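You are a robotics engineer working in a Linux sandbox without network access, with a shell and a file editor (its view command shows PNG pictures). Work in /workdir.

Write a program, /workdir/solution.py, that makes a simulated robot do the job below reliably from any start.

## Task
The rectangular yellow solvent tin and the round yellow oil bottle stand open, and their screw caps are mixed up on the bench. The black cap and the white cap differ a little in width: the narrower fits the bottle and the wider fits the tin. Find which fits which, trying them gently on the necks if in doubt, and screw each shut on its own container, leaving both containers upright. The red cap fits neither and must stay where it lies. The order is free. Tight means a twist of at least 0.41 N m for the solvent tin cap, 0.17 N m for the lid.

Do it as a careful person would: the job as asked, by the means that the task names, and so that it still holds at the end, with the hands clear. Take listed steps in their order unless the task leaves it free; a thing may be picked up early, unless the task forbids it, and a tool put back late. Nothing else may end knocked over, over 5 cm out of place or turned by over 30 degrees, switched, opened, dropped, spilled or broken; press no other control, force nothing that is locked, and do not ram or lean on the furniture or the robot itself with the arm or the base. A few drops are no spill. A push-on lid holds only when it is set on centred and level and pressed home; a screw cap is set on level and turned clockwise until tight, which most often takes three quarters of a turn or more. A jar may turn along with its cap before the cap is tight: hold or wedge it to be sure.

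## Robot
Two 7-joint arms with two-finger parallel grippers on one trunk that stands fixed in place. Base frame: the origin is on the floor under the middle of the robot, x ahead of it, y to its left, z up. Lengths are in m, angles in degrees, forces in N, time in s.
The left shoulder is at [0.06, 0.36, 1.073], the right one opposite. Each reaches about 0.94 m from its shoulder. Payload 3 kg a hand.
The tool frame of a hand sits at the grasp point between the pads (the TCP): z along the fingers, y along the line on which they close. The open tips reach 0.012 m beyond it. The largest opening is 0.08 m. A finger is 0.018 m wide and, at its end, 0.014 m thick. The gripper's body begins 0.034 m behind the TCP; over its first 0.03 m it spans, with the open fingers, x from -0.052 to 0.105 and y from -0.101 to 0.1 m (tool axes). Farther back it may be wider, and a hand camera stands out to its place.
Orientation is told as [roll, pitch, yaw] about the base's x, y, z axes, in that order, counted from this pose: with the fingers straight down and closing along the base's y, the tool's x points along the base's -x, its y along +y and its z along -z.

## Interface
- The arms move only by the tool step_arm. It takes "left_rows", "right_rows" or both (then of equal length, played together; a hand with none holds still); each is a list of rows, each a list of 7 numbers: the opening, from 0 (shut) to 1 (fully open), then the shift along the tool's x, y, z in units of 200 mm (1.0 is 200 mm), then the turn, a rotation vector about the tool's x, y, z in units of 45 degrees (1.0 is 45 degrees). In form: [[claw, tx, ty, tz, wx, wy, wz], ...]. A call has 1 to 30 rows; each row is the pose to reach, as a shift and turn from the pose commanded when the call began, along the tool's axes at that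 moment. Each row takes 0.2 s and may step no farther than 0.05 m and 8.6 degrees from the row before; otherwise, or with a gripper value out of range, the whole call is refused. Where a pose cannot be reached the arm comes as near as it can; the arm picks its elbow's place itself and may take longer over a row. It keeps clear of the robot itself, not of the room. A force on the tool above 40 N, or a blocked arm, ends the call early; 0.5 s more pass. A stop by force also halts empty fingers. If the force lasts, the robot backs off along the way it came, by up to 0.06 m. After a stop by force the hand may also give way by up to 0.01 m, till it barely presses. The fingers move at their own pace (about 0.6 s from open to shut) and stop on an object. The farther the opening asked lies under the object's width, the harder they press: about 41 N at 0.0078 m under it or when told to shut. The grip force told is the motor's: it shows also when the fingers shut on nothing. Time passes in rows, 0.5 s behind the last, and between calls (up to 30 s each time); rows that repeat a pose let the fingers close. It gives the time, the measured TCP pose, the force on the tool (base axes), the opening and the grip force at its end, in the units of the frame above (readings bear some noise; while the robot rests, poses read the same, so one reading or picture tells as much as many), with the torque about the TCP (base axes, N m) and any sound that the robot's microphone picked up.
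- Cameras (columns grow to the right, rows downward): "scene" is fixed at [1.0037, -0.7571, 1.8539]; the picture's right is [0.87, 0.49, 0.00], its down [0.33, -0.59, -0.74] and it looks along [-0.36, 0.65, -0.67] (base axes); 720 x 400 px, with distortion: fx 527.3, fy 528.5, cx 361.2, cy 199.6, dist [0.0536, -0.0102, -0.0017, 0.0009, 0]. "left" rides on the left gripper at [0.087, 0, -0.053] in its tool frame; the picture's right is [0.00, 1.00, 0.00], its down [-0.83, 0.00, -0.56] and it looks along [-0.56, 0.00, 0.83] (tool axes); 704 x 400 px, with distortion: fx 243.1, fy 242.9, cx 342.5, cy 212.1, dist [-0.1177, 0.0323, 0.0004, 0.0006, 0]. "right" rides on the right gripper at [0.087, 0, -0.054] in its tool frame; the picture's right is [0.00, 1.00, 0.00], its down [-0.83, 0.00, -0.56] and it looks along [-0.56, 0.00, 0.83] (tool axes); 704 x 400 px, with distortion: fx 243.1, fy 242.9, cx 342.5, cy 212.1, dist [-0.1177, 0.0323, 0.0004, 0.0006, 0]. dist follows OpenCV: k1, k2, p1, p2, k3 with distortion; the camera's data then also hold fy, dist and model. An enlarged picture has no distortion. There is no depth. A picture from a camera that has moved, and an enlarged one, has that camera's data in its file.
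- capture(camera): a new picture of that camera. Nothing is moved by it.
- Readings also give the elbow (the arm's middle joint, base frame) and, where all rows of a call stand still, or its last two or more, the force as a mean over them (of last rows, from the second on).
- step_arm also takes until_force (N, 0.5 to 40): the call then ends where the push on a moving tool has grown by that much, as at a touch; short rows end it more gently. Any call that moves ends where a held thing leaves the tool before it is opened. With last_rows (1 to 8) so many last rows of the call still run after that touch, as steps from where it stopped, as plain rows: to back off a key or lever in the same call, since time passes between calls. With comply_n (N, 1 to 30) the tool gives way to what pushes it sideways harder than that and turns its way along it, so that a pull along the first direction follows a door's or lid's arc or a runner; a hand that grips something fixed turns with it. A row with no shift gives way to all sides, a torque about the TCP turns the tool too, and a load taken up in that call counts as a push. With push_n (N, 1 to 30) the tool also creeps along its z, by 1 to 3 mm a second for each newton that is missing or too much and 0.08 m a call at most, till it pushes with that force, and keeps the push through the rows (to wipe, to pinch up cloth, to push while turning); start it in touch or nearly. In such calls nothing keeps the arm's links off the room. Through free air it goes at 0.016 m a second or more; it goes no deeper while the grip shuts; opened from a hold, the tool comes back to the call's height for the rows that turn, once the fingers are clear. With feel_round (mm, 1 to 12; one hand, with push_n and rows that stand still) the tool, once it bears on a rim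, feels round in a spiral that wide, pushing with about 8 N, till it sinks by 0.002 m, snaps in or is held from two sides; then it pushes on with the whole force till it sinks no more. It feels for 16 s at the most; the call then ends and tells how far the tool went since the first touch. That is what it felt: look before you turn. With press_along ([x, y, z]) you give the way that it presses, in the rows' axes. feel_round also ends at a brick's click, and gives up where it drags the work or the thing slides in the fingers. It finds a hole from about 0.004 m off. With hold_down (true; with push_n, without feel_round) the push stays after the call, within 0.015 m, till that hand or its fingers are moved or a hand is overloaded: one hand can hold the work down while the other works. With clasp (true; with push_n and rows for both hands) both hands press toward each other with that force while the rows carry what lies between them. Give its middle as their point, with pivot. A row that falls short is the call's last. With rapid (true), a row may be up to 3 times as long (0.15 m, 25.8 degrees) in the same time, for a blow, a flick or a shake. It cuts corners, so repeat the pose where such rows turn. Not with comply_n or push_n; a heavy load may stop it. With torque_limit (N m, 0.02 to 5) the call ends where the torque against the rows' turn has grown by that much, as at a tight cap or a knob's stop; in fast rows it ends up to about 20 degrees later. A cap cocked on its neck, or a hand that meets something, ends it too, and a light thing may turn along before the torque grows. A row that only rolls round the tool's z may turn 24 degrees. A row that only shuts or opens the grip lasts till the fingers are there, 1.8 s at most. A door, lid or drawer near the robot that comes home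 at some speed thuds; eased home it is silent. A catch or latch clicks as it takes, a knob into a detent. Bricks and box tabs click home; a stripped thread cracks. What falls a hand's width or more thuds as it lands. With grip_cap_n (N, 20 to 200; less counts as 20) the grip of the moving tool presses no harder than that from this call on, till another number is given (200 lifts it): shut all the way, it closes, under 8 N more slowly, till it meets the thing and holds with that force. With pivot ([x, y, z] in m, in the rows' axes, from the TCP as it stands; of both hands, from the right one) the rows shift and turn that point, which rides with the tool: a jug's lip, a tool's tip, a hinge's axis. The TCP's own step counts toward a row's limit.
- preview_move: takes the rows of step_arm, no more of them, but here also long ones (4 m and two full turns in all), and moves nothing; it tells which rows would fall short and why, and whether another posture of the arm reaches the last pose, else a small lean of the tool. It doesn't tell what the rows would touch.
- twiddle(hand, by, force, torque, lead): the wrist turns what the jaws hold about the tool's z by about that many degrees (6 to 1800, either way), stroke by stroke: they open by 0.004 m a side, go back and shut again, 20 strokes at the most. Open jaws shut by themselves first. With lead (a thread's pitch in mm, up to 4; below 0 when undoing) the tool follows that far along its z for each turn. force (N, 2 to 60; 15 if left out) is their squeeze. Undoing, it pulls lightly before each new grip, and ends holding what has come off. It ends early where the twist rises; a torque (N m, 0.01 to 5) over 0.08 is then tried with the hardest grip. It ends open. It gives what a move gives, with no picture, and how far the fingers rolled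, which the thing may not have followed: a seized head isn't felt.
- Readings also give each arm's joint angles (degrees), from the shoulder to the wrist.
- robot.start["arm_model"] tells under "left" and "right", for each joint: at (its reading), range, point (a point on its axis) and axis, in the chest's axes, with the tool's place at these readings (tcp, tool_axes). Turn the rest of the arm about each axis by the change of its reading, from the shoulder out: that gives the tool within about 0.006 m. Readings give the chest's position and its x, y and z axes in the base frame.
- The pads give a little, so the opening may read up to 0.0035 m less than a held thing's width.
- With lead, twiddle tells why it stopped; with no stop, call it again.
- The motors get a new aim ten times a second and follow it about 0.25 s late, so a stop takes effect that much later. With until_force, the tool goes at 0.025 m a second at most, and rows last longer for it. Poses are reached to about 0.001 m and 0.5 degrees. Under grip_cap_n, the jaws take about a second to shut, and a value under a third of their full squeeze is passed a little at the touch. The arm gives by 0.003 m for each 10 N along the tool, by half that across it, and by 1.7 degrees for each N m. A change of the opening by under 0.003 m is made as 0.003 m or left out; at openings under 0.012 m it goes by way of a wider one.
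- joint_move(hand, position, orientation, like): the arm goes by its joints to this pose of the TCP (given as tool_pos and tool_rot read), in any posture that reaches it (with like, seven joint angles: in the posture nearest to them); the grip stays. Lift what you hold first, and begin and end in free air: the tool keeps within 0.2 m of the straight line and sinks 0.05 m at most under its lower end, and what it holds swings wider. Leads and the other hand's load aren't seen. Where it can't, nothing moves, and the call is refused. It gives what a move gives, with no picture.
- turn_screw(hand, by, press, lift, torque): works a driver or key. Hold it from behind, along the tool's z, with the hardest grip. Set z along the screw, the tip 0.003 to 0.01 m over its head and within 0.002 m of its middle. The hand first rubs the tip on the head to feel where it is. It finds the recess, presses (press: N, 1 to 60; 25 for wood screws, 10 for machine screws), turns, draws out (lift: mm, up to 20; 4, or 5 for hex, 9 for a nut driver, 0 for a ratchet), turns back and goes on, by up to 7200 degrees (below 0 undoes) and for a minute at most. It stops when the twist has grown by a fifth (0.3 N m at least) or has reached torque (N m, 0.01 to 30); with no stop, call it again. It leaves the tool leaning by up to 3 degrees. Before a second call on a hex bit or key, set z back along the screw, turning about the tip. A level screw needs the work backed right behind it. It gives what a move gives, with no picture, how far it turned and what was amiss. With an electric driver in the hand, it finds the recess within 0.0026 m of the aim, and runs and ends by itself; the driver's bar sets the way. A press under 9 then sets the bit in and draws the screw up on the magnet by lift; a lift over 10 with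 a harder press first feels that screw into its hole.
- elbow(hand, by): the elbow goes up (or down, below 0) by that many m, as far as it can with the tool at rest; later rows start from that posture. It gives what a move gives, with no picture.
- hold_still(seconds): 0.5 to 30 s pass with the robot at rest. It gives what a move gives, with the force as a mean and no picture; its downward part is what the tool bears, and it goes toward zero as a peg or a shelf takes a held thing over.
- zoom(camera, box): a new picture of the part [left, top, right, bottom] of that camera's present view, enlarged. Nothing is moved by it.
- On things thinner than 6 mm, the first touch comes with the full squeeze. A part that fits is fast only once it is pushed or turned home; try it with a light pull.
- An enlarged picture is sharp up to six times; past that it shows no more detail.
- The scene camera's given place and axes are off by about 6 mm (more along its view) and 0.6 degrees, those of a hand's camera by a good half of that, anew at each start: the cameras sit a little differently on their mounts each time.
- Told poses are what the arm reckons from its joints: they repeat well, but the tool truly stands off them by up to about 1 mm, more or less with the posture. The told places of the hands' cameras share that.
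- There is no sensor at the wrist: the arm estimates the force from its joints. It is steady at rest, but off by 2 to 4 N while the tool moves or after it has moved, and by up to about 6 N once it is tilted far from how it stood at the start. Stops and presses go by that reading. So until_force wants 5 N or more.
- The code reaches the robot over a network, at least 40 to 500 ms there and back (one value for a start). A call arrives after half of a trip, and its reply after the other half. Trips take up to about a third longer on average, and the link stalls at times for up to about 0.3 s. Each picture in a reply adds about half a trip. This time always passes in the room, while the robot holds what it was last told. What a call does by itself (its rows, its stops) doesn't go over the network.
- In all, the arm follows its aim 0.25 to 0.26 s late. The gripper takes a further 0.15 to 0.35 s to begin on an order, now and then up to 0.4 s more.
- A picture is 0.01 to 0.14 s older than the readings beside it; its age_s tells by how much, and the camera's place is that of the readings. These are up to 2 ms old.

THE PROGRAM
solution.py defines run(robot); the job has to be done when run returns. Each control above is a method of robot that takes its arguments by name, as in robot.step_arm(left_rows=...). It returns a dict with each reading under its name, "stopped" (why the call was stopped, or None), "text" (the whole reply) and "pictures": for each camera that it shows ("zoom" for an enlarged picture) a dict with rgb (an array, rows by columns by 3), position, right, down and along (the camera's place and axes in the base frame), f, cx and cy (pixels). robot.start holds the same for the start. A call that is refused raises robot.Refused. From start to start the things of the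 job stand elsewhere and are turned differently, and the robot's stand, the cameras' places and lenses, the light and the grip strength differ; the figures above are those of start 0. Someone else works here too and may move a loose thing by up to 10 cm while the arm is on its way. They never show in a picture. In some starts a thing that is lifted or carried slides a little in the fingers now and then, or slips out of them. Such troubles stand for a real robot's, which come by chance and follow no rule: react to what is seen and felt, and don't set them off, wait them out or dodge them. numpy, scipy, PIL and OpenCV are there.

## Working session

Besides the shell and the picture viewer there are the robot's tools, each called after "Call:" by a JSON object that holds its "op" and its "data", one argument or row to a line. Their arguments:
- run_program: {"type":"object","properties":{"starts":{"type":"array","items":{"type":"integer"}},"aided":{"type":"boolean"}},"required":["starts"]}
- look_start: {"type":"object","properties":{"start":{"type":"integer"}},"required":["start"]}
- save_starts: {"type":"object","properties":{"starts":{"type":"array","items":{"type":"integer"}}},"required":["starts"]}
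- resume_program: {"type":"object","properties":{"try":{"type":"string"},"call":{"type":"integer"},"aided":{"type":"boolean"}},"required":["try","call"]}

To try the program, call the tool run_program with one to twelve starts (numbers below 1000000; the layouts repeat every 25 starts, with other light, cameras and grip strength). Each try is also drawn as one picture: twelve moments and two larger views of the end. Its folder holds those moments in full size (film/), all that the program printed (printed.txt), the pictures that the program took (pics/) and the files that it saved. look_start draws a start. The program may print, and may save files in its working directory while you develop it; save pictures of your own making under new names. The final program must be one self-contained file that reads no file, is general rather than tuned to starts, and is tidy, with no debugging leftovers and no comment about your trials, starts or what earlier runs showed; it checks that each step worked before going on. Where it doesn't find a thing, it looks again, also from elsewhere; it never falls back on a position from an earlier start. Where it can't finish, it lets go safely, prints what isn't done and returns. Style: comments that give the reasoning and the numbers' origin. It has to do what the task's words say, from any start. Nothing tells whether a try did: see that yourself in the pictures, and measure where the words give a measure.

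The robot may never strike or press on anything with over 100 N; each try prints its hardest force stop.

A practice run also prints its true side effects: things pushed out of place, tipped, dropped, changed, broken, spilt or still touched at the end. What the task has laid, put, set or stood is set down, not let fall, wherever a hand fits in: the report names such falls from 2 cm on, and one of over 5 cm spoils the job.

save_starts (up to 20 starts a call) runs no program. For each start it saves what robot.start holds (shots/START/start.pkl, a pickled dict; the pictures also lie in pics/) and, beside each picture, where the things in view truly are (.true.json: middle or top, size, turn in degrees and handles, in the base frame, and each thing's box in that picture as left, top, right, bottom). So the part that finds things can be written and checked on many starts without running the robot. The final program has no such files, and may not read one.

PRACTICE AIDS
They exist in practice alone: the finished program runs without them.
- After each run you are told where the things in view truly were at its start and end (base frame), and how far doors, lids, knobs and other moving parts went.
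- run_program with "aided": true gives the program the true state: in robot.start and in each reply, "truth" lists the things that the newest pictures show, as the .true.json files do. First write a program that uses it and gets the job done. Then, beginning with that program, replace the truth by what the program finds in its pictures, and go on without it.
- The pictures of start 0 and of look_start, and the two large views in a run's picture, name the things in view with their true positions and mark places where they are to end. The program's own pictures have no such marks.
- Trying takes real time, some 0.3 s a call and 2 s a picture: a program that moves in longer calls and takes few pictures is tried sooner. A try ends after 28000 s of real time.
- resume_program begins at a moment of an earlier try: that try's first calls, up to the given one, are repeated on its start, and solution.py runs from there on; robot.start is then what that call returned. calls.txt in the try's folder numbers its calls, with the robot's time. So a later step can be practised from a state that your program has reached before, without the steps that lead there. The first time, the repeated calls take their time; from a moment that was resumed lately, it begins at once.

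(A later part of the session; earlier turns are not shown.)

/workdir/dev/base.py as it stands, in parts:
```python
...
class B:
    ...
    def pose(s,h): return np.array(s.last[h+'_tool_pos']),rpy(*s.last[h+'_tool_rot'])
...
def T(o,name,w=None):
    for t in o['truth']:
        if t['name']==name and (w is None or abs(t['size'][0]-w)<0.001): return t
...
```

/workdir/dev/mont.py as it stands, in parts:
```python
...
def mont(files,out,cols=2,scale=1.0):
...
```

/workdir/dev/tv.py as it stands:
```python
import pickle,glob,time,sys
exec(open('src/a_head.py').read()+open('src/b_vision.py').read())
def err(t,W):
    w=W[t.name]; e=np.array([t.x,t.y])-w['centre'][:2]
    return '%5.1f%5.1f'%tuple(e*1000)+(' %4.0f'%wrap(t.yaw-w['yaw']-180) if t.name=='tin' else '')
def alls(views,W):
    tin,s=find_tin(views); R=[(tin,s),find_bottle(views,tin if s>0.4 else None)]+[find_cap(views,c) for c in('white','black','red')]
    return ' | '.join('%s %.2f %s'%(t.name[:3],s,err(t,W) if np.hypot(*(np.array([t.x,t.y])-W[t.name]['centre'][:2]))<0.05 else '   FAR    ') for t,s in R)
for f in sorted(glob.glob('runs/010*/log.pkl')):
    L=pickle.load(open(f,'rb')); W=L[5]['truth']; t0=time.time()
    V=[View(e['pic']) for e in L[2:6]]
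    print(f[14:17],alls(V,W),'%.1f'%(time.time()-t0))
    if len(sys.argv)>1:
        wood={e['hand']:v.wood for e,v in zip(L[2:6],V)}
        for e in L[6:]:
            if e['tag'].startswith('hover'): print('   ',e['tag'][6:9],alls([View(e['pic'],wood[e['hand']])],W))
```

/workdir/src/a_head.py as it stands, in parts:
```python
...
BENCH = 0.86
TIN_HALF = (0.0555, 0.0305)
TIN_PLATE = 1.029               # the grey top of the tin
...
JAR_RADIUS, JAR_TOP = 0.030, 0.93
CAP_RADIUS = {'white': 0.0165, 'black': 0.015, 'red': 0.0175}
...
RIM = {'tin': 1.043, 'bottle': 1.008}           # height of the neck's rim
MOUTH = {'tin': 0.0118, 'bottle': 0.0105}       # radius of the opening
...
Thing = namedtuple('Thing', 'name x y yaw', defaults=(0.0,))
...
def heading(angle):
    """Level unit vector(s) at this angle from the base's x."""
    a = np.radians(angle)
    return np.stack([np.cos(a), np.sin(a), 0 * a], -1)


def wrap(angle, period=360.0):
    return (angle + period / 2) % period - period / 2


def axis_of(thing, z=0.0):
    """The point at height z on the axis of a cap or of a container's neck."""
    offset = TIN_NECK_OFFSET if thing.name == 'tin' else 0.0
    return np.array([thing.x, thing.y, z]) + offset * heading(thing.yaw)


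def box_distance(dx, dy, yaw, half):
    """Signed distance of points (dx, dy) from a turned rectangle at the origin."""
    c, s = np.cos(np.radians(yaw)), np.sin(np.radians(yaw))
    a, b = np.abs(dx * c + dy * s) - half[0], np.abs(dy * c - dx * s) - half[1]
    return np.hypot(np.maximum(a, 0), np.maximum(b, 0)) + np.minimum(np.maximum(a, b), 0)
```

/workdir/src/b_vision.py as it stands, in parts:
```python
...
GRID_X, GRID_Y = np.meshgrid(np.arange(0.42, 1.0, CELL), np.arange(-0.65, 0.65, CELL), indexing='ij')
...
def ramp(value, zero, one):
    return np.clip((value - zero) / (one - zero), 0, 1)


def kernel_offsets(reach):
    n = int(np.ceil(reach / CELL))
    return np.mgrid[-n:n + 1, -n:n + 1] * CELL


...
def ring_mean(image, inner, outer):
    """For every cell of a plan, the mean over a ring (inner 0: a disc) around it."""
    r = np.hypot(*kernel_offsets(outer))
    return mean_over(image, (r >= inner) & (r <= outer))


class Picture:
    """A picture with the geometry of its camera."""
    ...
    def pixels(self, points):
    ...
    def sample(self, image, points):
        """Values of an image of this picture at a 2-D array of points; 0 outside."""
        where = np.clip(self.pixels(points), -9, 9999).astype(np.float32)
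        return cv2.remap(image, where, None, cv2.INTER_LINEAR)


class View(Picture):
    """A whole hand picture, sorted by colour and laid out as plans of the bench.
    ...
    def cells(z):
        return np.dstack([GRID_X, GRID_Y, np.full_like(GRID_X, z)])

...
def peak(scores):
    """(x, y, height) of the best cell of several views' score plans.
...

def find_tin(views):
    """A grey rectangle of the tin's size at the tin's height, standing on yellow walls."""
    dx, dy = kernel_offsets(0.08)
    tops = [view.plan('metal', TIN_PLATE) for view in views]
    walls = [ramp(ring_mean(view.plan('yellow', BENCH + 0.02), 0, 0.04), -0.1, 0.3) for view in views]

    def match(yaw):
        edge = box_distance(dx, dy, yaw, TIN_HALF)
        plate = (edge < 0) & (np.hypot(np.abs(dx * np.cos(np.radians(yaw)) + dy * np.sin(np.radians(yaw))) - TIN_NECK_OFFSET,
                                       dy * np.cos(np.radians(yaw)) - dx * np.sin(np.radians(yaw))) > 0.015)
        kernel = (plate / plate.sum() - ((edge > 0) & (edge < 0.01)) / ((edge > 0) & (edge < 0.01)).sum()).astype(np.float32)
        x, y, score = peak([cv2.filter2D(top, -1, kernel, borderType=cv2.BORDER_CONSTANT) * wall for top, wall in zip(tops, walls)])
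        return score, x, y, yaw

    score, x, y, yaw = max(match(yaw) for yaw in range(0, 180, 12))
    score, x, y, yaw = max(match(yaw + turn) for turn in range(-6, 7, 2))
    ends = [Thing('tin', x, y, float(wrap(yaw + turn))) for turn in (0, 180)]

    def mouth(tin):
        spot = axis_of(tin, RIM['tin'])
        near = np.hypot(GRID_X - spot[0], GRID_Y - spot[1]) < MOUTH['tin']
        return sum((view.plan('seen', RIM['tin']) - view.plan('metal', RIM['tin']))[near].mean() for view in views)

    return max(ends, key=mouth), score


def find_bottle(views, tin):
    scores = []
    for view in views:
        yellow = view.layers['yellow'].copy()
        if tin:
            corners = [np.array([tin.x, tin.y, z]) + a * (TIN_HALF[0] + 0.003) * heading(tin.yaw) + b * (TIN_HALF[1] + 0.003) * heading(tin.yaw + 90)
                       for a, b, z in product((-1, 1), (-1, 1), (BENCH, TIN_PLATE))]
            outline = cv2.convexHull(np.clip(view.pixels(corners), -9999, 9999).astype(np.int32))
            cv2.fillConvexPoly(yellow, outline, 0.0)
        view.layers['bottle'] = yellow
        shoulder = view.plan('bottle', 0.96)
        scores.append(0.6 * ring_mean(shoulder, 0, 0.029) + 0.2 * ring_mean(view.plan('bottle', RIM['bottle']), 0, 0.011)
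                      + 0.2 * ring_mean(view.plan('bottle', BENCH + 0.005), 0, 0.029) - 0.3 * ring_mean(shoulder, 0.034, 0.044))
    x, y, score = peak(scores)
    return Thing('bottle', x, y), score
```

View /workdir/v/a.png

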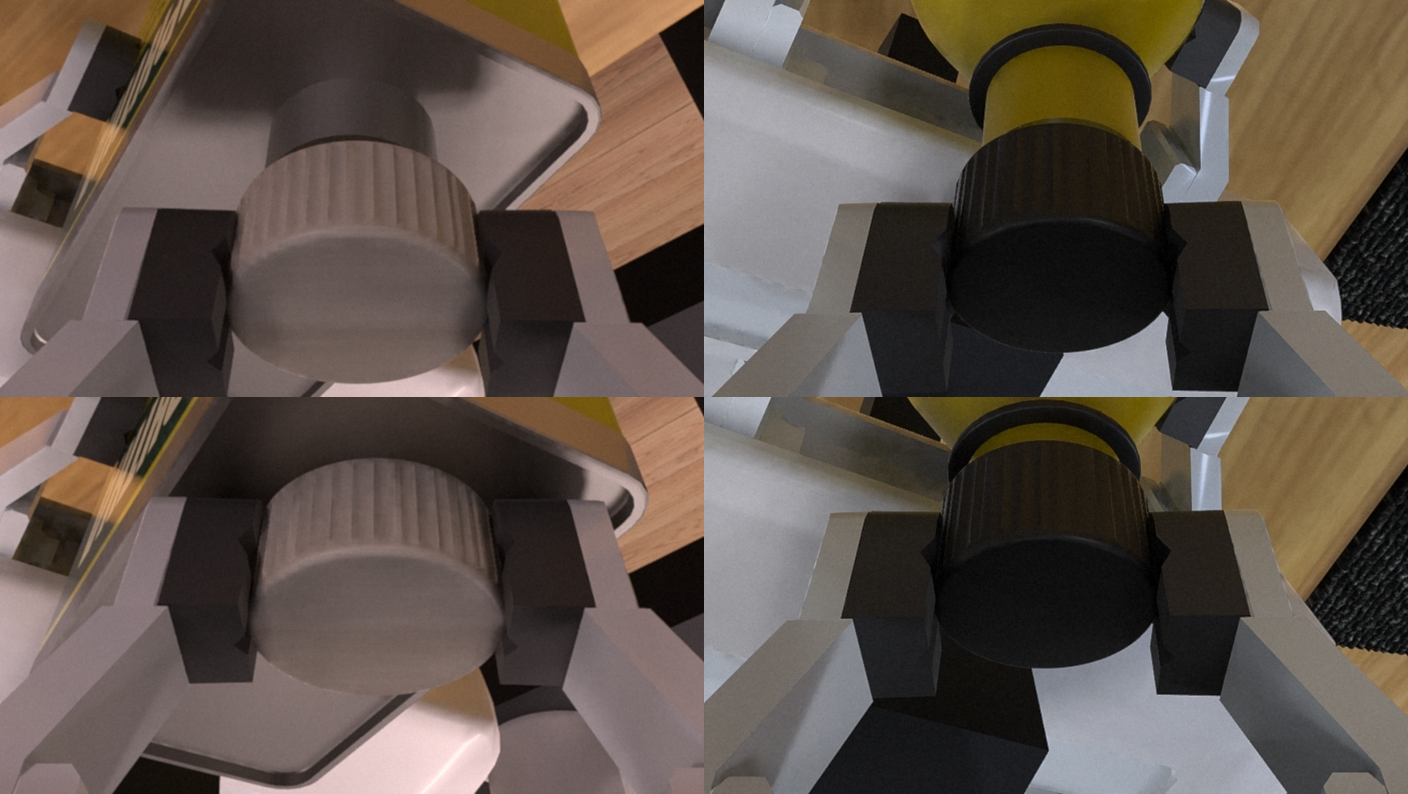

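```bash
cd /workdir; python3 - <<'E'
s=open('src/b_vision.py').read()
a=s.index('def find_tin'); 
s=s[:a]+'''def find_tin(views):
    """A grey rectangle of the tin's size at the tin's height, with the tin's body under it."""
    dx, dy = kernel_offsets(0.08)
    tops = [view.plan('metal', TIN_PLATE) for view in views]
    feet = [ramp(ring_mean(view.plan('yellow', BENCH) + view.plan('metal', BENCH), 0, 0.025), 0.0, 0.5)
            for view in views]

    def match(yaw):
        edge = box_distance(dx, dy, yaw, TIN_HALF)
        kernel = np.where(np.abs(edge) < 0.012, -np.sign(edge), 0).astype(np.float32)
        kernel[kernel > 0] /= (kernel > 0).sum()
        kernel[kernel < 0] /= (kernel < 0).sum()
        x, y, score = peak([cv2.filter2D(top, -1, kernel, borderType=cv2.BORDER_CONSTANT) * foot
                            for top, foot in zip(tops, feet)])
        return score, x, y, yaw

    rough = max(map(match, range(0, 180, 12)))[3]
    score, x, y, yaw = max(map(match, range(rough - 6, rough + 7)))

    def yellow_inside(tin):
        spot = axis_of(tin)
        mouth = np.hypot(GRID_X - spot[0], GRID_Y - spot[1]) < 0.015
        return sum((view.plan('seen', RIM['tin']) - view.plan('metal', RIM['tin']))[mouth].mean() for view in views)

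    return max((Thing('tin', x, y, float(wrap(yaw + turn))) for turn in (0, 180)), key=yellow_inside), score


def find_bottle(views, tin):
    """Yellow at the bottle's shoulder, neck and foot, and no wider; the tin's yellow is left out."""
    scores = []
    for view in views:
        yellow = view.layers['yellow'] * view.layers['seen']
        if tin:
            corners = [[tin.x, tin.y, z] + a * (TIN_HALF[0] + 0.004) * heading(tin.yaw)
                       + b * (TIN_HALF[1] + 0.004) * heading(tin.yaw + 90)
                       for a, b, z in product((-1, 1), (-1, 1), (BENCH, TIN_PLATE))]
            outline = np.clip(view.pixels(corners), -9999, 9999).astype(np.int32)
            cv2.fillConvexPoly(yellow, cv2.convexHull(outline), 0.0)
        foot, shoulder, neck = (view.sample(yellow, view.cells(z)) for z in (BENCH + 0.005, 0.96, 1.0))
        scores.append(0.6 * ring_mean(shoulder, 0, 0.029) - 0.3 * ring_mean(shoulder, 0.034, 0.044)
                      + 0.2 * ring_mean(foot, 0, 0.029) + 0.2 * ring_mean(neck, 0, 0.011))
    x, y, score = peak(scores)
    return Thing('bottle', x, y), score


def find_jar(views):
    """Of the clear glass jar only the rim shows, as a thin dark ring."""
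    scores = []
    for view in views:
        lines = cv2.morphologyEx(view.layers['light'], cv2.MORPH_BLACKHAT, np.ones((5, 5), np.uint8))
        view.layers['lines'] = ramp(lines, 0.06, 0.25)
        plan = view.plan('lines', JAR_TOP)
        ring = ring_mean(plan, JAR_RADIUS - 0.003, JAR_RADIUS + 0.001) \\
            - 0.6 * (ring_mean(plan, 0.015, JAR_RADIUS - 0.006) + ring_mean(plan, JAR_RADIUS + 0.004, 0.042))
        scores.append(ndimage.maximum_filter(ring, 3) * ramp(ring_mean(view.plan('wood', JAR_TOP), 0, 0.045), 0.3, 0.6))
    x, y, score = peak(scores)
    return Thing('jar', x, y), score


def edges_along(picture, image, points, normals, reach):
    """Sub-pixel offset of the steepest rise of the image along each normal, and that rise."""
    steps = np.linspace(-reach, reach, 41)
    profile = picture.sample(image, points[:, None] + steps[:, None] * normals[:, None])
    slope = np.gradient(profile, axis=1)
    best = np.clip(np.argmax(slope, 1), 1, len(steps) - 2)
    before, top, after = (slope[np.arange(len(best)), best + k] for k in (-1, 0, 1))
    shift = np.clip(0.5 * (after - before) / np.maximum(2 * top - before - after, 1e-6), -1, 1)
    return steps[best] + shift * (steps[1] - steps[0]), top


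def fit_circle(picture, guess, radius, dark_inside, reach=0.012):
    """Centre and radius of a level circle at the guess's height, or None if there is none."""
    image = cv2.GaussianBlur(np.log(picture.rgb.mean(2) + 10), (0, 0), 1.2) * (1 if dark_inside else -1)
    normals = heading(np.arange(0, 360, 5.0))

    # Every shift and a few sizes are tried for the ring with the most edge under it.
    step = 0.0004
    span = np.arange(-reach, reach, step)
    centres = guess + np.stack(np.meshgrid(span, span, [0.0]), -1).reshape(-1, 1, 3)
    best = (-1.0,)
    for r in radius * np.arange(0.88, 1.13, 0.03):
        rise = picture.sample(image, centres + (r + step) * normals) - picture.sample(image, centres + (r - step) * normals)
        score = np.tanh(rise / 0.25).mean(1)
        best = max(best, (score.max(), int(score.argmax()), r))
    score, centre, r = best[0], centres[best[1], 0], best[2]

    for window in (0.001, 0.0005):
        offset, _ = edges_along(picture, image, centre + r * normals, normals, window)
        fit = least_squares(lambda p: normals[:, :2] @ p[:2] + p[2] - offset, np.zeros(3), loss='cauchy', f_scale=0.0001)
        centre, r = centre + [*fit.x[:2], 0], r + fit.x[2]
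    return centre, r, score, np.mean(np.abs(fit.fun) < 0.00025)


'''
open('src/b_vision.py','w').write(s)
E
cat > dev/tv3.py <<'E'
import pickle,glob,time,sys
exec(open('src/a_head.py').read()+open('src/b_vision.py').read())
np.set_printoptions(precision=2,suppress=True,linewidth=200)
R0=np.diag([-1.,1,-1])
for f in sorted(glob.glob('runs/010*/log.pkl')):
    L=pickle.load(open(f,'rb')); W=L[5]['truth']
    V=[View(e['pic']) for e in L[2:6]]; j,s=find_jar(V); print(f[14:17],'jar %.2f'%s,(np.array([j.x,j.y])-W['jar']['centre'][:2])*1000, 'nojar %.2f'%find_jar([V[0],V[0]])[1])
    for e in L[6:]:
        k=e['tag'].split()[1]; w=W[k]; c=np.array([*w['centre'][:2],w['foot_top_z'][1]])
        if k=='tin': c=c-0.0275*heading(w['yaw'])
        t0=time.time(); cen,r,sc,inl=fit_circle(Picture(e['zoom']),c+[0.004,-0.003,0],MOUTH.get(k) or CAP_RADIUS[k],k!='white')
        print('    ',e['tag'],e['hand'][0],(cen-c)[:2]*1000,'r %.2f sc %.2f inl %.2f'%(r*1000,sc,inl))
E
python3 dev/tv3.py | head -90;  python3 dev/tv.py
```

```text
100 jar 0.54 [ 2.5  -6.25] nojar 0.28
     hover white r [ 2.16 -4.19] r 16.55 sc 0.75 inl 0.90
     hover black l [ 2.46 -0.32] r 14.92 sc 0.85 inl 0.94
     near black l [ 0.37 -2.59] r 14.41 sc 0.71 inl 0.79
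     hover tin l [ 2.56 -0.54] r 11.85 sc 1.00 inl 1.00
     near tin l [ 2.78 -2.39] r 12.04 sc 1.00 inl 1.00
     near tin l [2.19 1.1 ] r 12.02 sc 1.00 inl 1.00
     hover bottle r [ 3.15 -3.63] r 11.00 sc 0.93 inl 1.00
     near bottle r [ 0.59 -5.52] r 11.27 sc 0.98 inl 1.00
     near bottle r [6.68 0.78] r 11.29 sc 0.97 inl 1.00
101 jar 0.50 [ 2.5  -3.75] nojar 0.29
     hover white r [ 2.31 -1.83] r 16.52 sc 0.76 inl 0.90
     hover black l [-0.91 -1.74] r 15.03 sc 0.76 inl 0.96
     hover tin l [ 0.13 -1.31] r 11.98 sc 1.00 inl 1.00
     near tin l [ 0.34 -2.31] r 12.26 sc 1.00 inl 1.00
     near tin l [1.95 0.19] r 12.27 sc 1.00 inl 1.00
     hover bottle r [ 3.55 -1.49] r 10.94 sc 0.94 inl 1.00
     near bottle r [ 3.51 -3.66] r 11.20 sc 0.98 inl 1.00
     near bottle r [4.99 2.21] r 11.22 sc 0.98 inl 1.00
102 jar 0.32 [ 1.25 -3.21] nojar 0.24
     hover white r [ 2.42 -0.87] r 16.48 sc 0.73 inl 0.93
     hover black l [-1.63 -5.1 ] r 14.74 sc 0.86 inl 0.97
     hover tin l [-1.14 -4.86] r 11.54 sc 1.00 inl 1.00
     near tin l [-4.1  -2.63] r 11.48 sc 1.00 inl 1.00
     near tin l [ 2.22 -4.5 ] r 11.51 sc 1.00 inl 1.00
     hover bottle r [ 3.86 -0.44] r 10.72 sc 0.94 inl 1.00
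     near bottle r [ 4.6  -2.64] r 10.86 sc 0.98 inl 1.00
     near bottle r [4.96 2.46] r 10.87 sc 0.98 inl 1.00
103 jar 0.57 [ 0. -0.] nojar 0.19
     hover white r [ 1.18 -0.27] r 16.20 sc 0.77 inl 0.94
     hover black l [-2.86  0.45] r 15.05 sc 0.88 inl 1.00
     hover tin l [ 0.79 -0.47] r 12.10 sc 1.00 inl 1.00
     near tin l [ 3.3  -2.73] r 12.47 sc 1.00 inl 1.00
     near tin l [3.58 0.49] r 12.48 sc 1.00 inl 1.00
     hover bottle r [ 1.49 -1.03] r 10.66 sc 0.97 inl 1.00
     near bottle r [ 1.72 -1.17] r 10.69 sc 0.99 inl 1.00
     near bottle r [0.97 0.22] r 10.67 sc 0.99 inl 1.00
104 jar 0.62 [2.5  3.75] nojar 0.27
     hover white r [1.36 4.63] r 16.57 sc 0.80 inl 0.92
     near white r [-2.44  3.61] r 17.17 sc 0.71 inl 0.79
     hover black l [0.24 0.83] r 14.57 sc 0.78 inl 0.97
     near black l [-1.15  3.48] r 14.03 sc 0.72 inl 0.83
     hover tin l [-2.44  1.26] r 11.10 sc 1.00 inl 1.00
     near tin l [-3.16  3.27] r 10.94 sc 1.00 inl 1.00
     near tin l [-3.69 -0.66] r 11.03 sc 1.00 inl 1.00
     hover bottle r [2.42 4.66] r 11.06 sc 0.97 inl 1.00
     near bottle r [5.58 1.91] r 11.20 sc 0.99 inl 1.00
     near bottle r [0.02 4.71] r 11.20 sc 0.98 inl 1.00
105 jar 0.47 [ 0.  -2.5] nojar 0.27
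     hover white r [ 0.93 -1.56] r 16.23 sc 0.74 inl 0.93
     near white r [-0.06  0.12] r 16.10 sc 0.79 inl 0.81
     hover black l [-1.59 -3.67] r 14.97 sc 0.82 inl 0.94
     hover tin l [ 1.93 -2.85] r 11.85 sc 1.00 inl 1.00
     near tin l [ 0.15 -2.99] r 11.92 sc 1.00 inl 0.99
     near tin l [ 4.77 -0.18] r 12.07 sc 1.00 inl 1.00
     hover bottle l [ 2.08 -3.78] r 10.83 sc 0.97 inl 0.83
     near bottle l [ 0.16 -2.88] r 10.80 sc 0.96 inl 0.90
     near bottle l [ 6.76 -2.27] r 11.00 sc 0.98 inl 1.00
106 jar 0.56 [-5.   -3.75] nojar 0.23
     hover white r [-4.17 -1.46] r 16.66 sc 0.74 inl 0.96
     hover black l [ 2.4  -3.48] r 15.10 sc 0.83 inl 0.97
     near black l [-0.58 -5.18] r 14.91 sc 0.76 inl 0.81
     hover tin l [ 4.31 -2.46] r 12.12 sc 1.00 inl 1.00
     near tin l [ 2.58 -5.15] r 12.42 sc 1.00 inl 1.00
     near tin l [5.89 1.99] r 12.39 sc 0.99 inl 1.00
     hover bottle r [-3.   -1.63] r 11.14 sc 0.95 inl 1.00
     near bottle r [-1.8  -0.06] r 11.55 sc 0.97 inl 0.93
     near bottle r [ 0.96 -2.52] r 11.50 sc 0.98 inl 1.00
108 jar 0.36 [-2.    4.25] nojar 0.24
     hover white r [-1.22  4.52] r 16.10 sc 0.74 inl 0.92
     near white r [-3.11 -1.82] r 15.62 sc 0.67 inl 0.89
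     hover black l [1.68 0.18] r 14.65 sc 0.85 inl 0.97
     hover tin l [-0.51  1.98] r 11.42 sc 0.98 inl 1.00
     near tin l [-0.03  2.62] r 11.31 sc 1.00 inl 1.00
     near tin l [-1.79  0.45] r 11.30 sc 0.99 inl 1.00
     hover bottle l [0.25 1.18] r 10.54 sc 0.96 inl 1.00
     near bottle l [-0.31  2.42] r 10.43 sc 0.98 inl 1.00
     near bottle l [-1.62  0.06] r 10.46 sc 0.98 inl 0.93
109 jar 0.46 [-1.25  1.25] nojar 0.16
     hover white r [-0.1  0.1] r 16.16 sc 0.75 inl 0.92
     hover black l [ 0.02 -1.5 ] r 14.92 sc 0.87 inl 0.99
     near black l [1.18 0.97] r 15.22 sc 0.66 inl 0.74
     hover tin r [-0.65 -0.36] r 11.31 sc 1.00 inl 0.99
     near tin r [-1.53 -0.55] r 11.27 sc 1.00 inl 1.00
     near tin r [-1.65 -1.3 ] r 11.22 sc 0.99 inl 1.00
     hover bottle r [-0.09 -0.65] r 10.48 sc 0.97 inl 1.00
     near bottle r [-0.8  -0.48] r 10.45 sc 0.98 inl 1.00
     near bottle r [-0.85 -1.01] r 10.41 sc 0.97 inl 1.00
110 jar 0.59 [ 0. -5.] nojar 0.26
     hover white r [-0.05 -4.65] r 16.62 sc 0.81 inl 0.90
100 tin 0.85   7.5 -1.1    1 | bot 0.85   3.2 -4.1 | whi 0.99   1.4 -3.8 | bla 0.99   3.3 -0.3 | red 0.93   0.4 -2.7 1.3
101 tin 0.84   1.3  1.0   -1 | bot 0.86  -0.5 -3.7 | whi 0.99  -0.6 -4.1 | bla 0.85  -2.5 -1.3 | red 0.93  -1.2 -5.0 1.1
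102 tin 0.89   0.8 -5.8    0 | bot 0.85   0.6 -3.4 | whi 0.99  -1.2 -2.3 | bla 0.95  -3.7 -7.3 | red 0.95  -3.3 -5.2 1.1
103 tin 0.84   4.6  1.3    1 | bot 0.81  -4.4 -0.1 | whi 0.98  -1.0 -1.5 | bla 0.96  -2.5 -2.3 | red 0.95  -3.3 -1.8 1.1
104 tin 0.88   0.0  1.7    0 | bot 0.81   0.9  2.5 | whi 0.99   0.0  6.0 | bla 0.97  -1.2  6.0 | red 0.94  -1.2  4.7 1.1
105 tin 0.86   2.8 -2.5    1 | bot 0.88  -1.7 -3.9 | whi 0.99  -2.9 -6.4 | bla 0.94  -5.0 -7.3 | red 0.91  -4.0 -5.5 1.1
106 tin 0.62   0.7  8.7   -4 | bot 0.81  -2.3 -4.1 | whi 0.99  -4.2 -3.2 | bla 0.98   0.0 -4.0 | red 0.94  -3.9 -3.6 1.2
108 tin 0.81   3.0 -0.8   -1 | bot 0.88  -2.3  3.1 | whi 0.98  -1.8  1.5 | bla 0.90   0.0 -3.5 | red 0.91  -1.1 -0.3 1.1
109 tin 0.84   4.3 -5.3    0 | bot 0.86   1.6 -3.2 | whi 0.99  -1.5 -1.5 | bla 0.98  -2.5 -3.5 | red 0.95  -2.5 -2.3 1.1
110 tin 0.86   4.3 -5.8    0 | bot 0.87   1.8 -4.3 | whi 0.99  -1.1 -4.1 | bla 0.93   0.3 -3.3 | red 0.96  -1.7 -3.8 1.1
111 tin 0.84   2.8  5.7    0 | bot 0.78  -0.6  1.1 | whi 0.98  -1.2  3.2 | bla 0.96  -6.2 -1.8 | red 0.91  -1.2  0.7 1.1
113 tin 0.83   5.8 -2.5    0 | bot 0.86  -1.4 -0.5 | whi 0.99  -2.8 -2.5 | bla 0.95  -2.9 -3.5 | red 0.93  -7.0 -5.5 1.1
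```

```bash
cd /workdir; cat > dev/tv4.py <<'E'
import pickle,glob,time,sys
exec(open('src/a_head.py').read()+open('src/b_vision.py').read())
np.set_printoptions(precision=2,suppress=True,linewidth=200)
R0=np.diag([-1.,1,-1])
D=[]
for f in sorted(glob.glob('runs/010*/log.pkl')):
    L=pickle.load(open(f,'rb')); W=L[5]['truth']
    for e in L[6:]:
        k=e['tag'].split()[1]; w=W[k]; c=np.array([*w['centre'][:2],w['foot_top_z'][1]])
        if k=='tin': c=c-0.0275*heading(w['yaw'])
        p=Picture(e['zoom']); cen,r,sc,inl=fit_circle(p,c,MOUTH.get(k) or CAP_RADIUS[k],k!='white')
        D.append(dict(cam=f[14:17]+e['hand'][0],k=k,tag=e['tag'],ray=(cen-p.origin)/r,o=p.origin,R=Rotation.from_euler('xyz',e['rot'],degrees=True).as_matrix()@R0,c=c))
D=[d for d in D if d['tag'] not in('near white','near black')]
cams=sorted({d['cam'] for d in D}); ks=['tin','bottle','white','black']
def res(p,show=False):
    out=[]
    for d in D:
        q=p[4+6*cams.index(d['cam']):][:6]
        P=d['o']+d['R']@q[:3]*1e-3+Rotation.from_rotvec(d['R']@q[3:],degrees=True).apply(d['ray'])*p[ks.index(d['k'])]*1e-3
        out.append((P-d['c'])*1e3/(0.6 if d['k'] in RIM else 1.5))
        if show: print(d['cam'],d['tag'],(P-d['c'])*1e3)
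    q=p[4:].reshape(-1,6)
    return np.r_[np.ravel(out),(q[:,:3]/2.5).ravel(),(q[:,3:]/0.3).ravel()]
s=least_squares(res,np.r_[11.8,10.8,16.5,15,np.zeros(6*len(cams))]); print(s.x[:4]); q=s.x[4:].reshape(-1,6); print(q.mean(0),q.std(0),np.abs(q).max(0)); print(np.sqrt(np.mean(s.fun[:3*len(D)]**2)))
print(np.sqrt(np.diag(np.linalg.inv(s.jac.T@s.jac)))[:4])
E
python3 dev/tv4.py
```

```text
[11.57 10.67 16.28 14.78]
[-0.89  0.52  2.36 -0.05  0.04 -0.03] [2.57 2.01 3.4  0.11 0.15 0.06] [7.32 4.37 6.97 0.36 0.33 0.17]
0.5156837331200794
[0.02 0.02 0.03 0.02]
```

```bash
cd /workdir; cat > dev/tv5.py <<'E'
import pickle,glob,time,sys
exec(open('src/a_head.py').read()+open('src/b_vision.py').read())
sys.path.insert(0,'.'); from mont import mont
op=peak; ims=[]
def peak(scores):
    s=np.sort(scores,0)[-2:].mean(0); d=np.hypot(GRID_X-J[0],GRID_Y-J[1]); s2=np.where(d>0.02,s,0); i=np.unravel_index(s2.argmax(),s.shape)
    print('%.2f %.2f at %.2f %.2f'%(s[d<0.01].max(),s2.max(),GRID_X[i],GRID_Y[i])); return op(scores)
for f in sorted(glob.glob('runs/010*/log.pkl')):
    L=pickle.load(open(f,'rb')); W=L[5]['truth']; J=W['jar']['centre']
    V=[View(e['pic']) for e in L[2:6]]; find_jar(V)
    bare=np.max([v.plan('wood',BENCH) for v in V],0)>0.5
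    r=ndimage.binary_opening(~bare,np.ones((6,6)))
    ims.append((np.dstack([bare,~r,~r])*255).astype(np.uint8)[::-1,::-1])
mont(ims,'v/a.png',3,1)
E
python3 dev/tv5.py
```

```text
0.54 0.26 at 0.87 -0.33
0.50 0.24 at 0.86 -0.37
0.32 0.23 at 0.87 -0.36
0.57 0.24 at 0.86 -0.46
0.62 0.27 at 0.86 -0.33
0.47 0.24 at 0.90 -0.46
0.56 0.20 at 0.82 -0.33
0.36 0.28 at 0.86 -0.41
0.46 0.29 at 0.86 -0.41
0.59 0.29 at 0.91 -0.30
0.53 0.26 at 0.86 -0.45
0.49 0.25 at 0.82 -0.29
```

View /workdir/v/a.png

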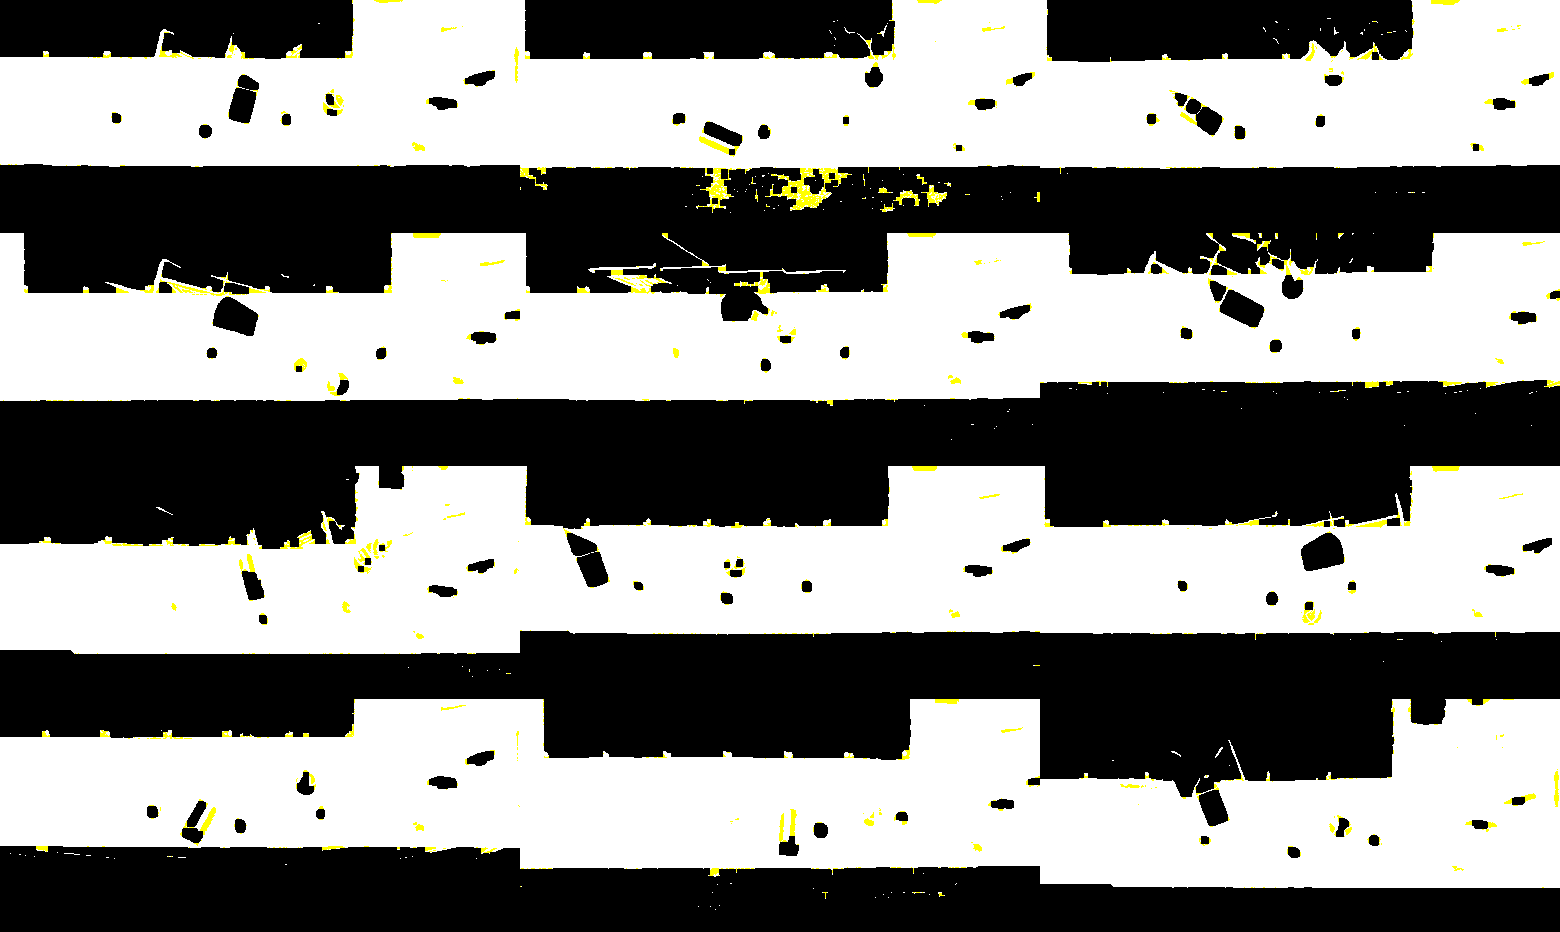

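```bash
cd /workdir; cat > src/c_plan.py <<'E'
# ------------------------------------------------------------------- the robot
SIDE = {'left': 1, 'right': -1}
OTHER = {'left': 'right', 'right': 'left'}
UPPER_ARM, FOREARM = 0.3266, 0.3928     # shoulder to elbow to wrist, from the arm's model
STRETCH = 0.712                         # just short of their sum, the straight arm

# A hand's pose. With pitch 0 the fingers point down; with more they lean towards
# the heading `yaw`. The camera rides on the side opposite to that heading.
Pose = namedtuple('Pose', 'x y z yaw pitch', defaults=(0.0,))

OPEN, AJAR = 0.08, 0.054                # finger openings: for a container's body, for a cap or neck
CLEAR = 1.075                           # nothing on the bench's front strip is this high
PINCH_Z = {'tin': 1.046, 'bottle': 1.008, 'white': 0.875, 'black': 0.875}
# The holding hand comes in almost level, camera down. At this pitch and these heights
# its camera clears the bench and its back clears the fingers that turn the cap.
HOLD_PITCH = 70.0
HOLD_Z = {'tin': 0.975, 'bottle': 0.953}
HOLD_BACK = {'tin': 0.036, 'bottle': 0.004}     # grip this far short of the container's middle
SWING = 30.0                            # the turning fingers have this much room either way
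SEAT_Z = {'tin': 1.0526, 'bottle': 1.0144}      # TCP when a cap has sunk to the start of the thread
SIGHT = 0.055                           # from this high over a neck a held cap does not hide it


def shoulder(hand):
    return np.array([0.06, 0.36 * SIDE[hand], 1.073])


def tool_axes(yaw, pitch):
    """Rotation matrices (columns: the tool's x, y, z) for a yaw and pitch."""
    lean = np.radians(pitch)[..., None]
    y = heading(np.asarray(yaw) + 90.0)
    z = np.sin(lean) * heading(yaw) - np.cos(lean) * np.array([0, 0, 1.0])
    return np.stack([np.cross(y, z), y, z], -1)


@lru_cache(None)
def hand_points(opening):
    """Points on the outline of a hand, in its tool frame."""
    half = opening / 2
    fingers = [(x, s * (half + out), z) for x in (-0.009, 0.009) for s in (-1, 1)
               for out, z in ((0.0, 0.012), (0.014, 0.012), (0.026, -0.022))]
    body = [(s * x, y, z) for s in (-1, 1) for y in np.linspace(-0.104, 0.104, 9)
            for x, z in ((0.018, -0.034), (0.026, -0.06), (0.03, -0.1))]
    back = list(product([-0.052], (-0.016, 0.016), (-0.048, -0.084)))
    camera = list(product((0.075, 0.111), (-0.018, 0.018), (-0.047, -0.083)))
    return np.array(fingers + body + back + camera)


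def hover(pose):
    """The pose straight above, with the whole hand clear of everything on the bench."""
    lowest = (hand_points(OPEN) @ tool_axes(pose.yaw, pose.pitch)[2]).min()
    return pose._replace(z=round(CLEAR + 0.01 - lowest, 3))


def between(way, step, turn):
    """The poses along straight lines through the given ones, this finely spaced."""
    way = np.array(way, float)
    poses = [way[:1]]
    for a, b in zip(way, way[1:]):
        n = max(1, int(np.ceil(max(np.linalg.norm(b[:3] - a[:3]) / step, np.linalg.norm(b[3:] - a[3:]) / turn))))
        poses.append(np.linspace(a, b, n + 1)[1:])
    return np.concatenate(poses)


def unit(vectors):
    return vectors / np.linalg.norm(vectors, axis=-1, keepdims=True)


def dot(a, b):
    return (a * b).sum(-1, keepdims=True)


def arm_balls(hand, poses, opening):
    """Balls (x, y, z, r) that fill the hand and forearm in these poses, and the reach to spare.

    The arm keeps its elbow up, in the upright plane through shoulder and wrist.
    """
    tcp, axes = poses[:, :3], tool_axes(poses[:, 3], poses[:, 4])
    z = axes[:, :, 2]
    forearm = unit(tcp - shoulder(hand))
    for _ in range(3):      # the wrist lies 0.207 behind the TCP and 0.088 towards the elbow
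        wrist = tcp - 0.207 * z - 0.088 * unit(forearm - dot(forearm, z) * z)
        span = np.linalg.norm(wrist - shoulder(hand), axis=1, keepdims=True)
        ahead = (wrist - shoulder(hand)) / span
        up = unit([0, 0, 1] - ahead[:, 2:] * ahead)
        # The forearm's axis passes 0.0825 above the elbow joint, which dips it by 0.21 rad more.
        dip = np.arccos(np.minimum((span ** 2 + FOREARM ** 2 - UPPER_ARM ** 2) / (2 * span * FOREARM), 1)) + 0.21
        forearm = np.cos(dip) * ahead - np.sin(dip) * up
    inward = SIDE[hand] * unit(np.cross(z, forearm))     # the wrist's housing stands out to this side
    links = [(tcp - back * z, 0.048) for back in (0.14, 0.19, 0.24)]
    links += [(wrist - back * forearm + out * inward, r) for back, out, r in (
        (0, 0, 0.058), (0, 0.075, 0.058), (0.08, 0.085, 0.045), (0.16, 0.06, 0.05),
        (0.22, 0, 0.06), (0.3, 0, 0.06))]
    points = tcp[:, None] + hand_points(opening) @ axes.transpose(0, 2, 1)
    balls = [np.c_[points.reshape(-1, 3), np.zeros(points.size // 3)]]
    balls += [np.c_[centres, np.full(len(centres), r)] for centres, r in links]

    # The last joint has -119 to 209 degrees; the wrist must not come near straight.
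    roll = SIDE[hand] * (np.degrees(np.arctan2(ahead[:, 1], ahead[:, 0])) - poses[:, 3])
    if roll.min() < -95 or roll.max() > 188 or dot(forearm, z).max() > 0.92:
        return np.concatenate(balls), -1.0
    return np.concatenate(balls), STRETCH - span.max()


E
cat > dev/ta.py <<'E'
import pickle,glob,time,sys
exec(open('src/a_head.py').read()+open('src/c_plan.py').read())
sys.path.insert(0,'dev'); import kin
np.set_printoptions(precision=3,suppress=True,linewidth=200)
st=pickle.load(open('shots/0/start.pkl','rb')); A={h:kin.Arm(st['arm_model'][h],np.array(st['chest position'])) for h in SIDE}
def cmp(h,q,yaw=None,pitch=0):
    q=np.radians([q]); tp,tR,P,Ax=A[h].fk(q); R=tR[0]
    y=np.degrees(np.arctan2(-R[0,1],R[1,1])); p=np.degrees(np.arctan2(R[:,2]@heading(y),-R[2,2]))
    b,s=arm_balls(h,np.array([[*tp[0],y,p]]),0.08); W=P[0,5]; f=Ax[0,4]*np.sign(Ax[0,4]@(W-P[0,3]))
    print(h,np.degrees(q[0]).round(),'yaw %.0f p %.0f'%(y,p),'dW',b[-6,:3]-W,'dF',b[-1,:3]-(W-0.3*f),'hous',(b[-5,:3]-b[-6,:3])/0.075,Ax[0,5],'slack %.3f'%s)
for f in sorted(glob.glob('runs/010*/log.pkl'))[::5]:
    L=pickle.load(open(f,'rb'))
    for e in L[5::2]: cmp(e['hand'],e['q'])
for h in SIDE: cmp(h,[17,35,4,98,98,48,-135])
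E
python3 dev/ta.py
```

```text
right [-5.  6. -1. 81.  0. 93. -6.] yaw 0 p 0 dW [ 0.     0.001 -0.   ] dF [-0.    -0.    -0.001] hous [0.102 0.995 0.   ] [0.104 0.995 0.003] slack 0.072
left [ 6. 15. -6. 90.  2. 75. -1.] yaw -0 p -0 dW [-0.     0.001 -0.   ] dF [-0.     0.007 -0.001] hous [-0.007 -1.     0.   ] [-0.014  1.    -0.005] slack 0.099
left [ 18.  46.  15.  42. -11.  93.  28.] yaw 0 p 0 dW [-0.002 -0.004 -0.   ] dF [-0.01  -0.02   0.002] hous [-0.413 -0.911 -0.001] [0.467 0.884 0.006] slack -0.001
left [20. 42.  8. 55. -5. 83. 71.] yaw 45 p -0 dW [-0.001 -0.003  0.   ] dF [-0.006 -0.012 -0.001] hous [-0.413 -0.911  0.003] [ 0.445  0.896 -0.004] slack 0.014
right [12. 29.  4. 82. -2. 70. 61.] yaw -45 p 0 dW [-0.001  0.001 -0.   ] dF [-0.002  0.007 -0.   ] hous [-0.258  0.966 -0.004] [-0.277  0.961 -0.005] slack 0.073
right [-2.  6. -4. 82.  1. 92. -6.] yaw 0 p 0 dW [-0.  0. -0.] dF [-0.    -0.002 -0.001] hous [0.103 0.995 0.   ] [0.109 0.994 0.003] slack 0.073
right [  7.  41.  15.  81. -11.  59. -29.] yaw 53 p 0 dW [-0.004  0.009 -0.   ] dF [-0.012  0.034  0.002] hous [-0.311  0.951  0.002] [-0.406  0.914  0.004] slack 0.072
left [15. 45.  6. 43. -5. 92. 19.] yaw 0 p 0 dW [-0.001 -0.002 -0.   ] dF [-0.003 -0.009 -0.001] hous [-0.304 -0.953 -0.001] [0.328 0.945 0.001] slack -0.000
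left [18. 41. -1. 55.  0. 83. 63.] yaw 45 p -0 dW [ 0. -0.  0.] dF [ 0.     0.001 -0.001] hous [-0.302 -0.953  0.001] [ 0.299  0.954 -0.002] slack 0.014
left [ 17.  42.   9.  55.  -6.  84. -20.] yaw -45 p -0 dW [-0.001 -0.003 -0.   ] dF [-0.007 -0.015 -0.   ] hous [-0.383 -0.924 -0.001] [0.423 0.906 0.002] slack 0.013
right [-7.  6.  1. 81.  0. 92. -6.] yaw 0 p 0 dW [ 0.     0.001 -0.   ] dF [ 0.     0.001 -0.001] hous [0.104 0.995 0.   ] [0.105 0.994 0.006] slack 0.072
left [15. 24.  8. 77. -3. 79. 23.] yaw 0 p -0 dW [-0.001 -0.003 -0.   ] dF [-0.005 -0.011 -0.   ] hous [-0.356 -0.935  0.   ] [ 0.386  0.922 -0.   ] slack 0.059
right [19. 31. 12. 73. -7. 76. 76.] yaw -45 p 0 dW [-0.002  0.005  0.   ] dF [-0.011  0.019  0.   ] hous [-0.472  0.882 -0.006] [-0.522  0.853 -0.006] slack 0.050
right [-6. 21. 21. 83. -8. 78. 16.] yaw -0 p -0 dW [-0.002  0.007  0.   ] dF [-0.006  0.029  0.001] hous [-0.191  0.982  0.   ] [-0.266  0.964  0.001] slack 0.076
right [-13.  24.  29.  92. -12.  67. -26.] yaw 45 p 0 dW [-0.003  0.011  0.   ] dF [-0.01   0.045  0.004] hous [-0.195  0.981  0.002] [-0.319  0.948  0.   ] slack 0.106
left [  17.   35.    4.   98.   98.   48. -135.] yaw -75 p 69 dW [ 0.     0.004 -0.005] dF [-0.001 -0.006 -0.003] hous [ 0.689 -0.098  0.719] [-0.691  0.076 -0.719] slack 0.127
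right [  17.   35.    4.   98.   98.   48. -135.] yaw 75 p 69 dW [ 0.    -0.004 -0.005] dF [-0.001  0.006 -0.003] hous [0.688 0.098 0.719] [0.691 0.076 0.719] slack 0.127
```

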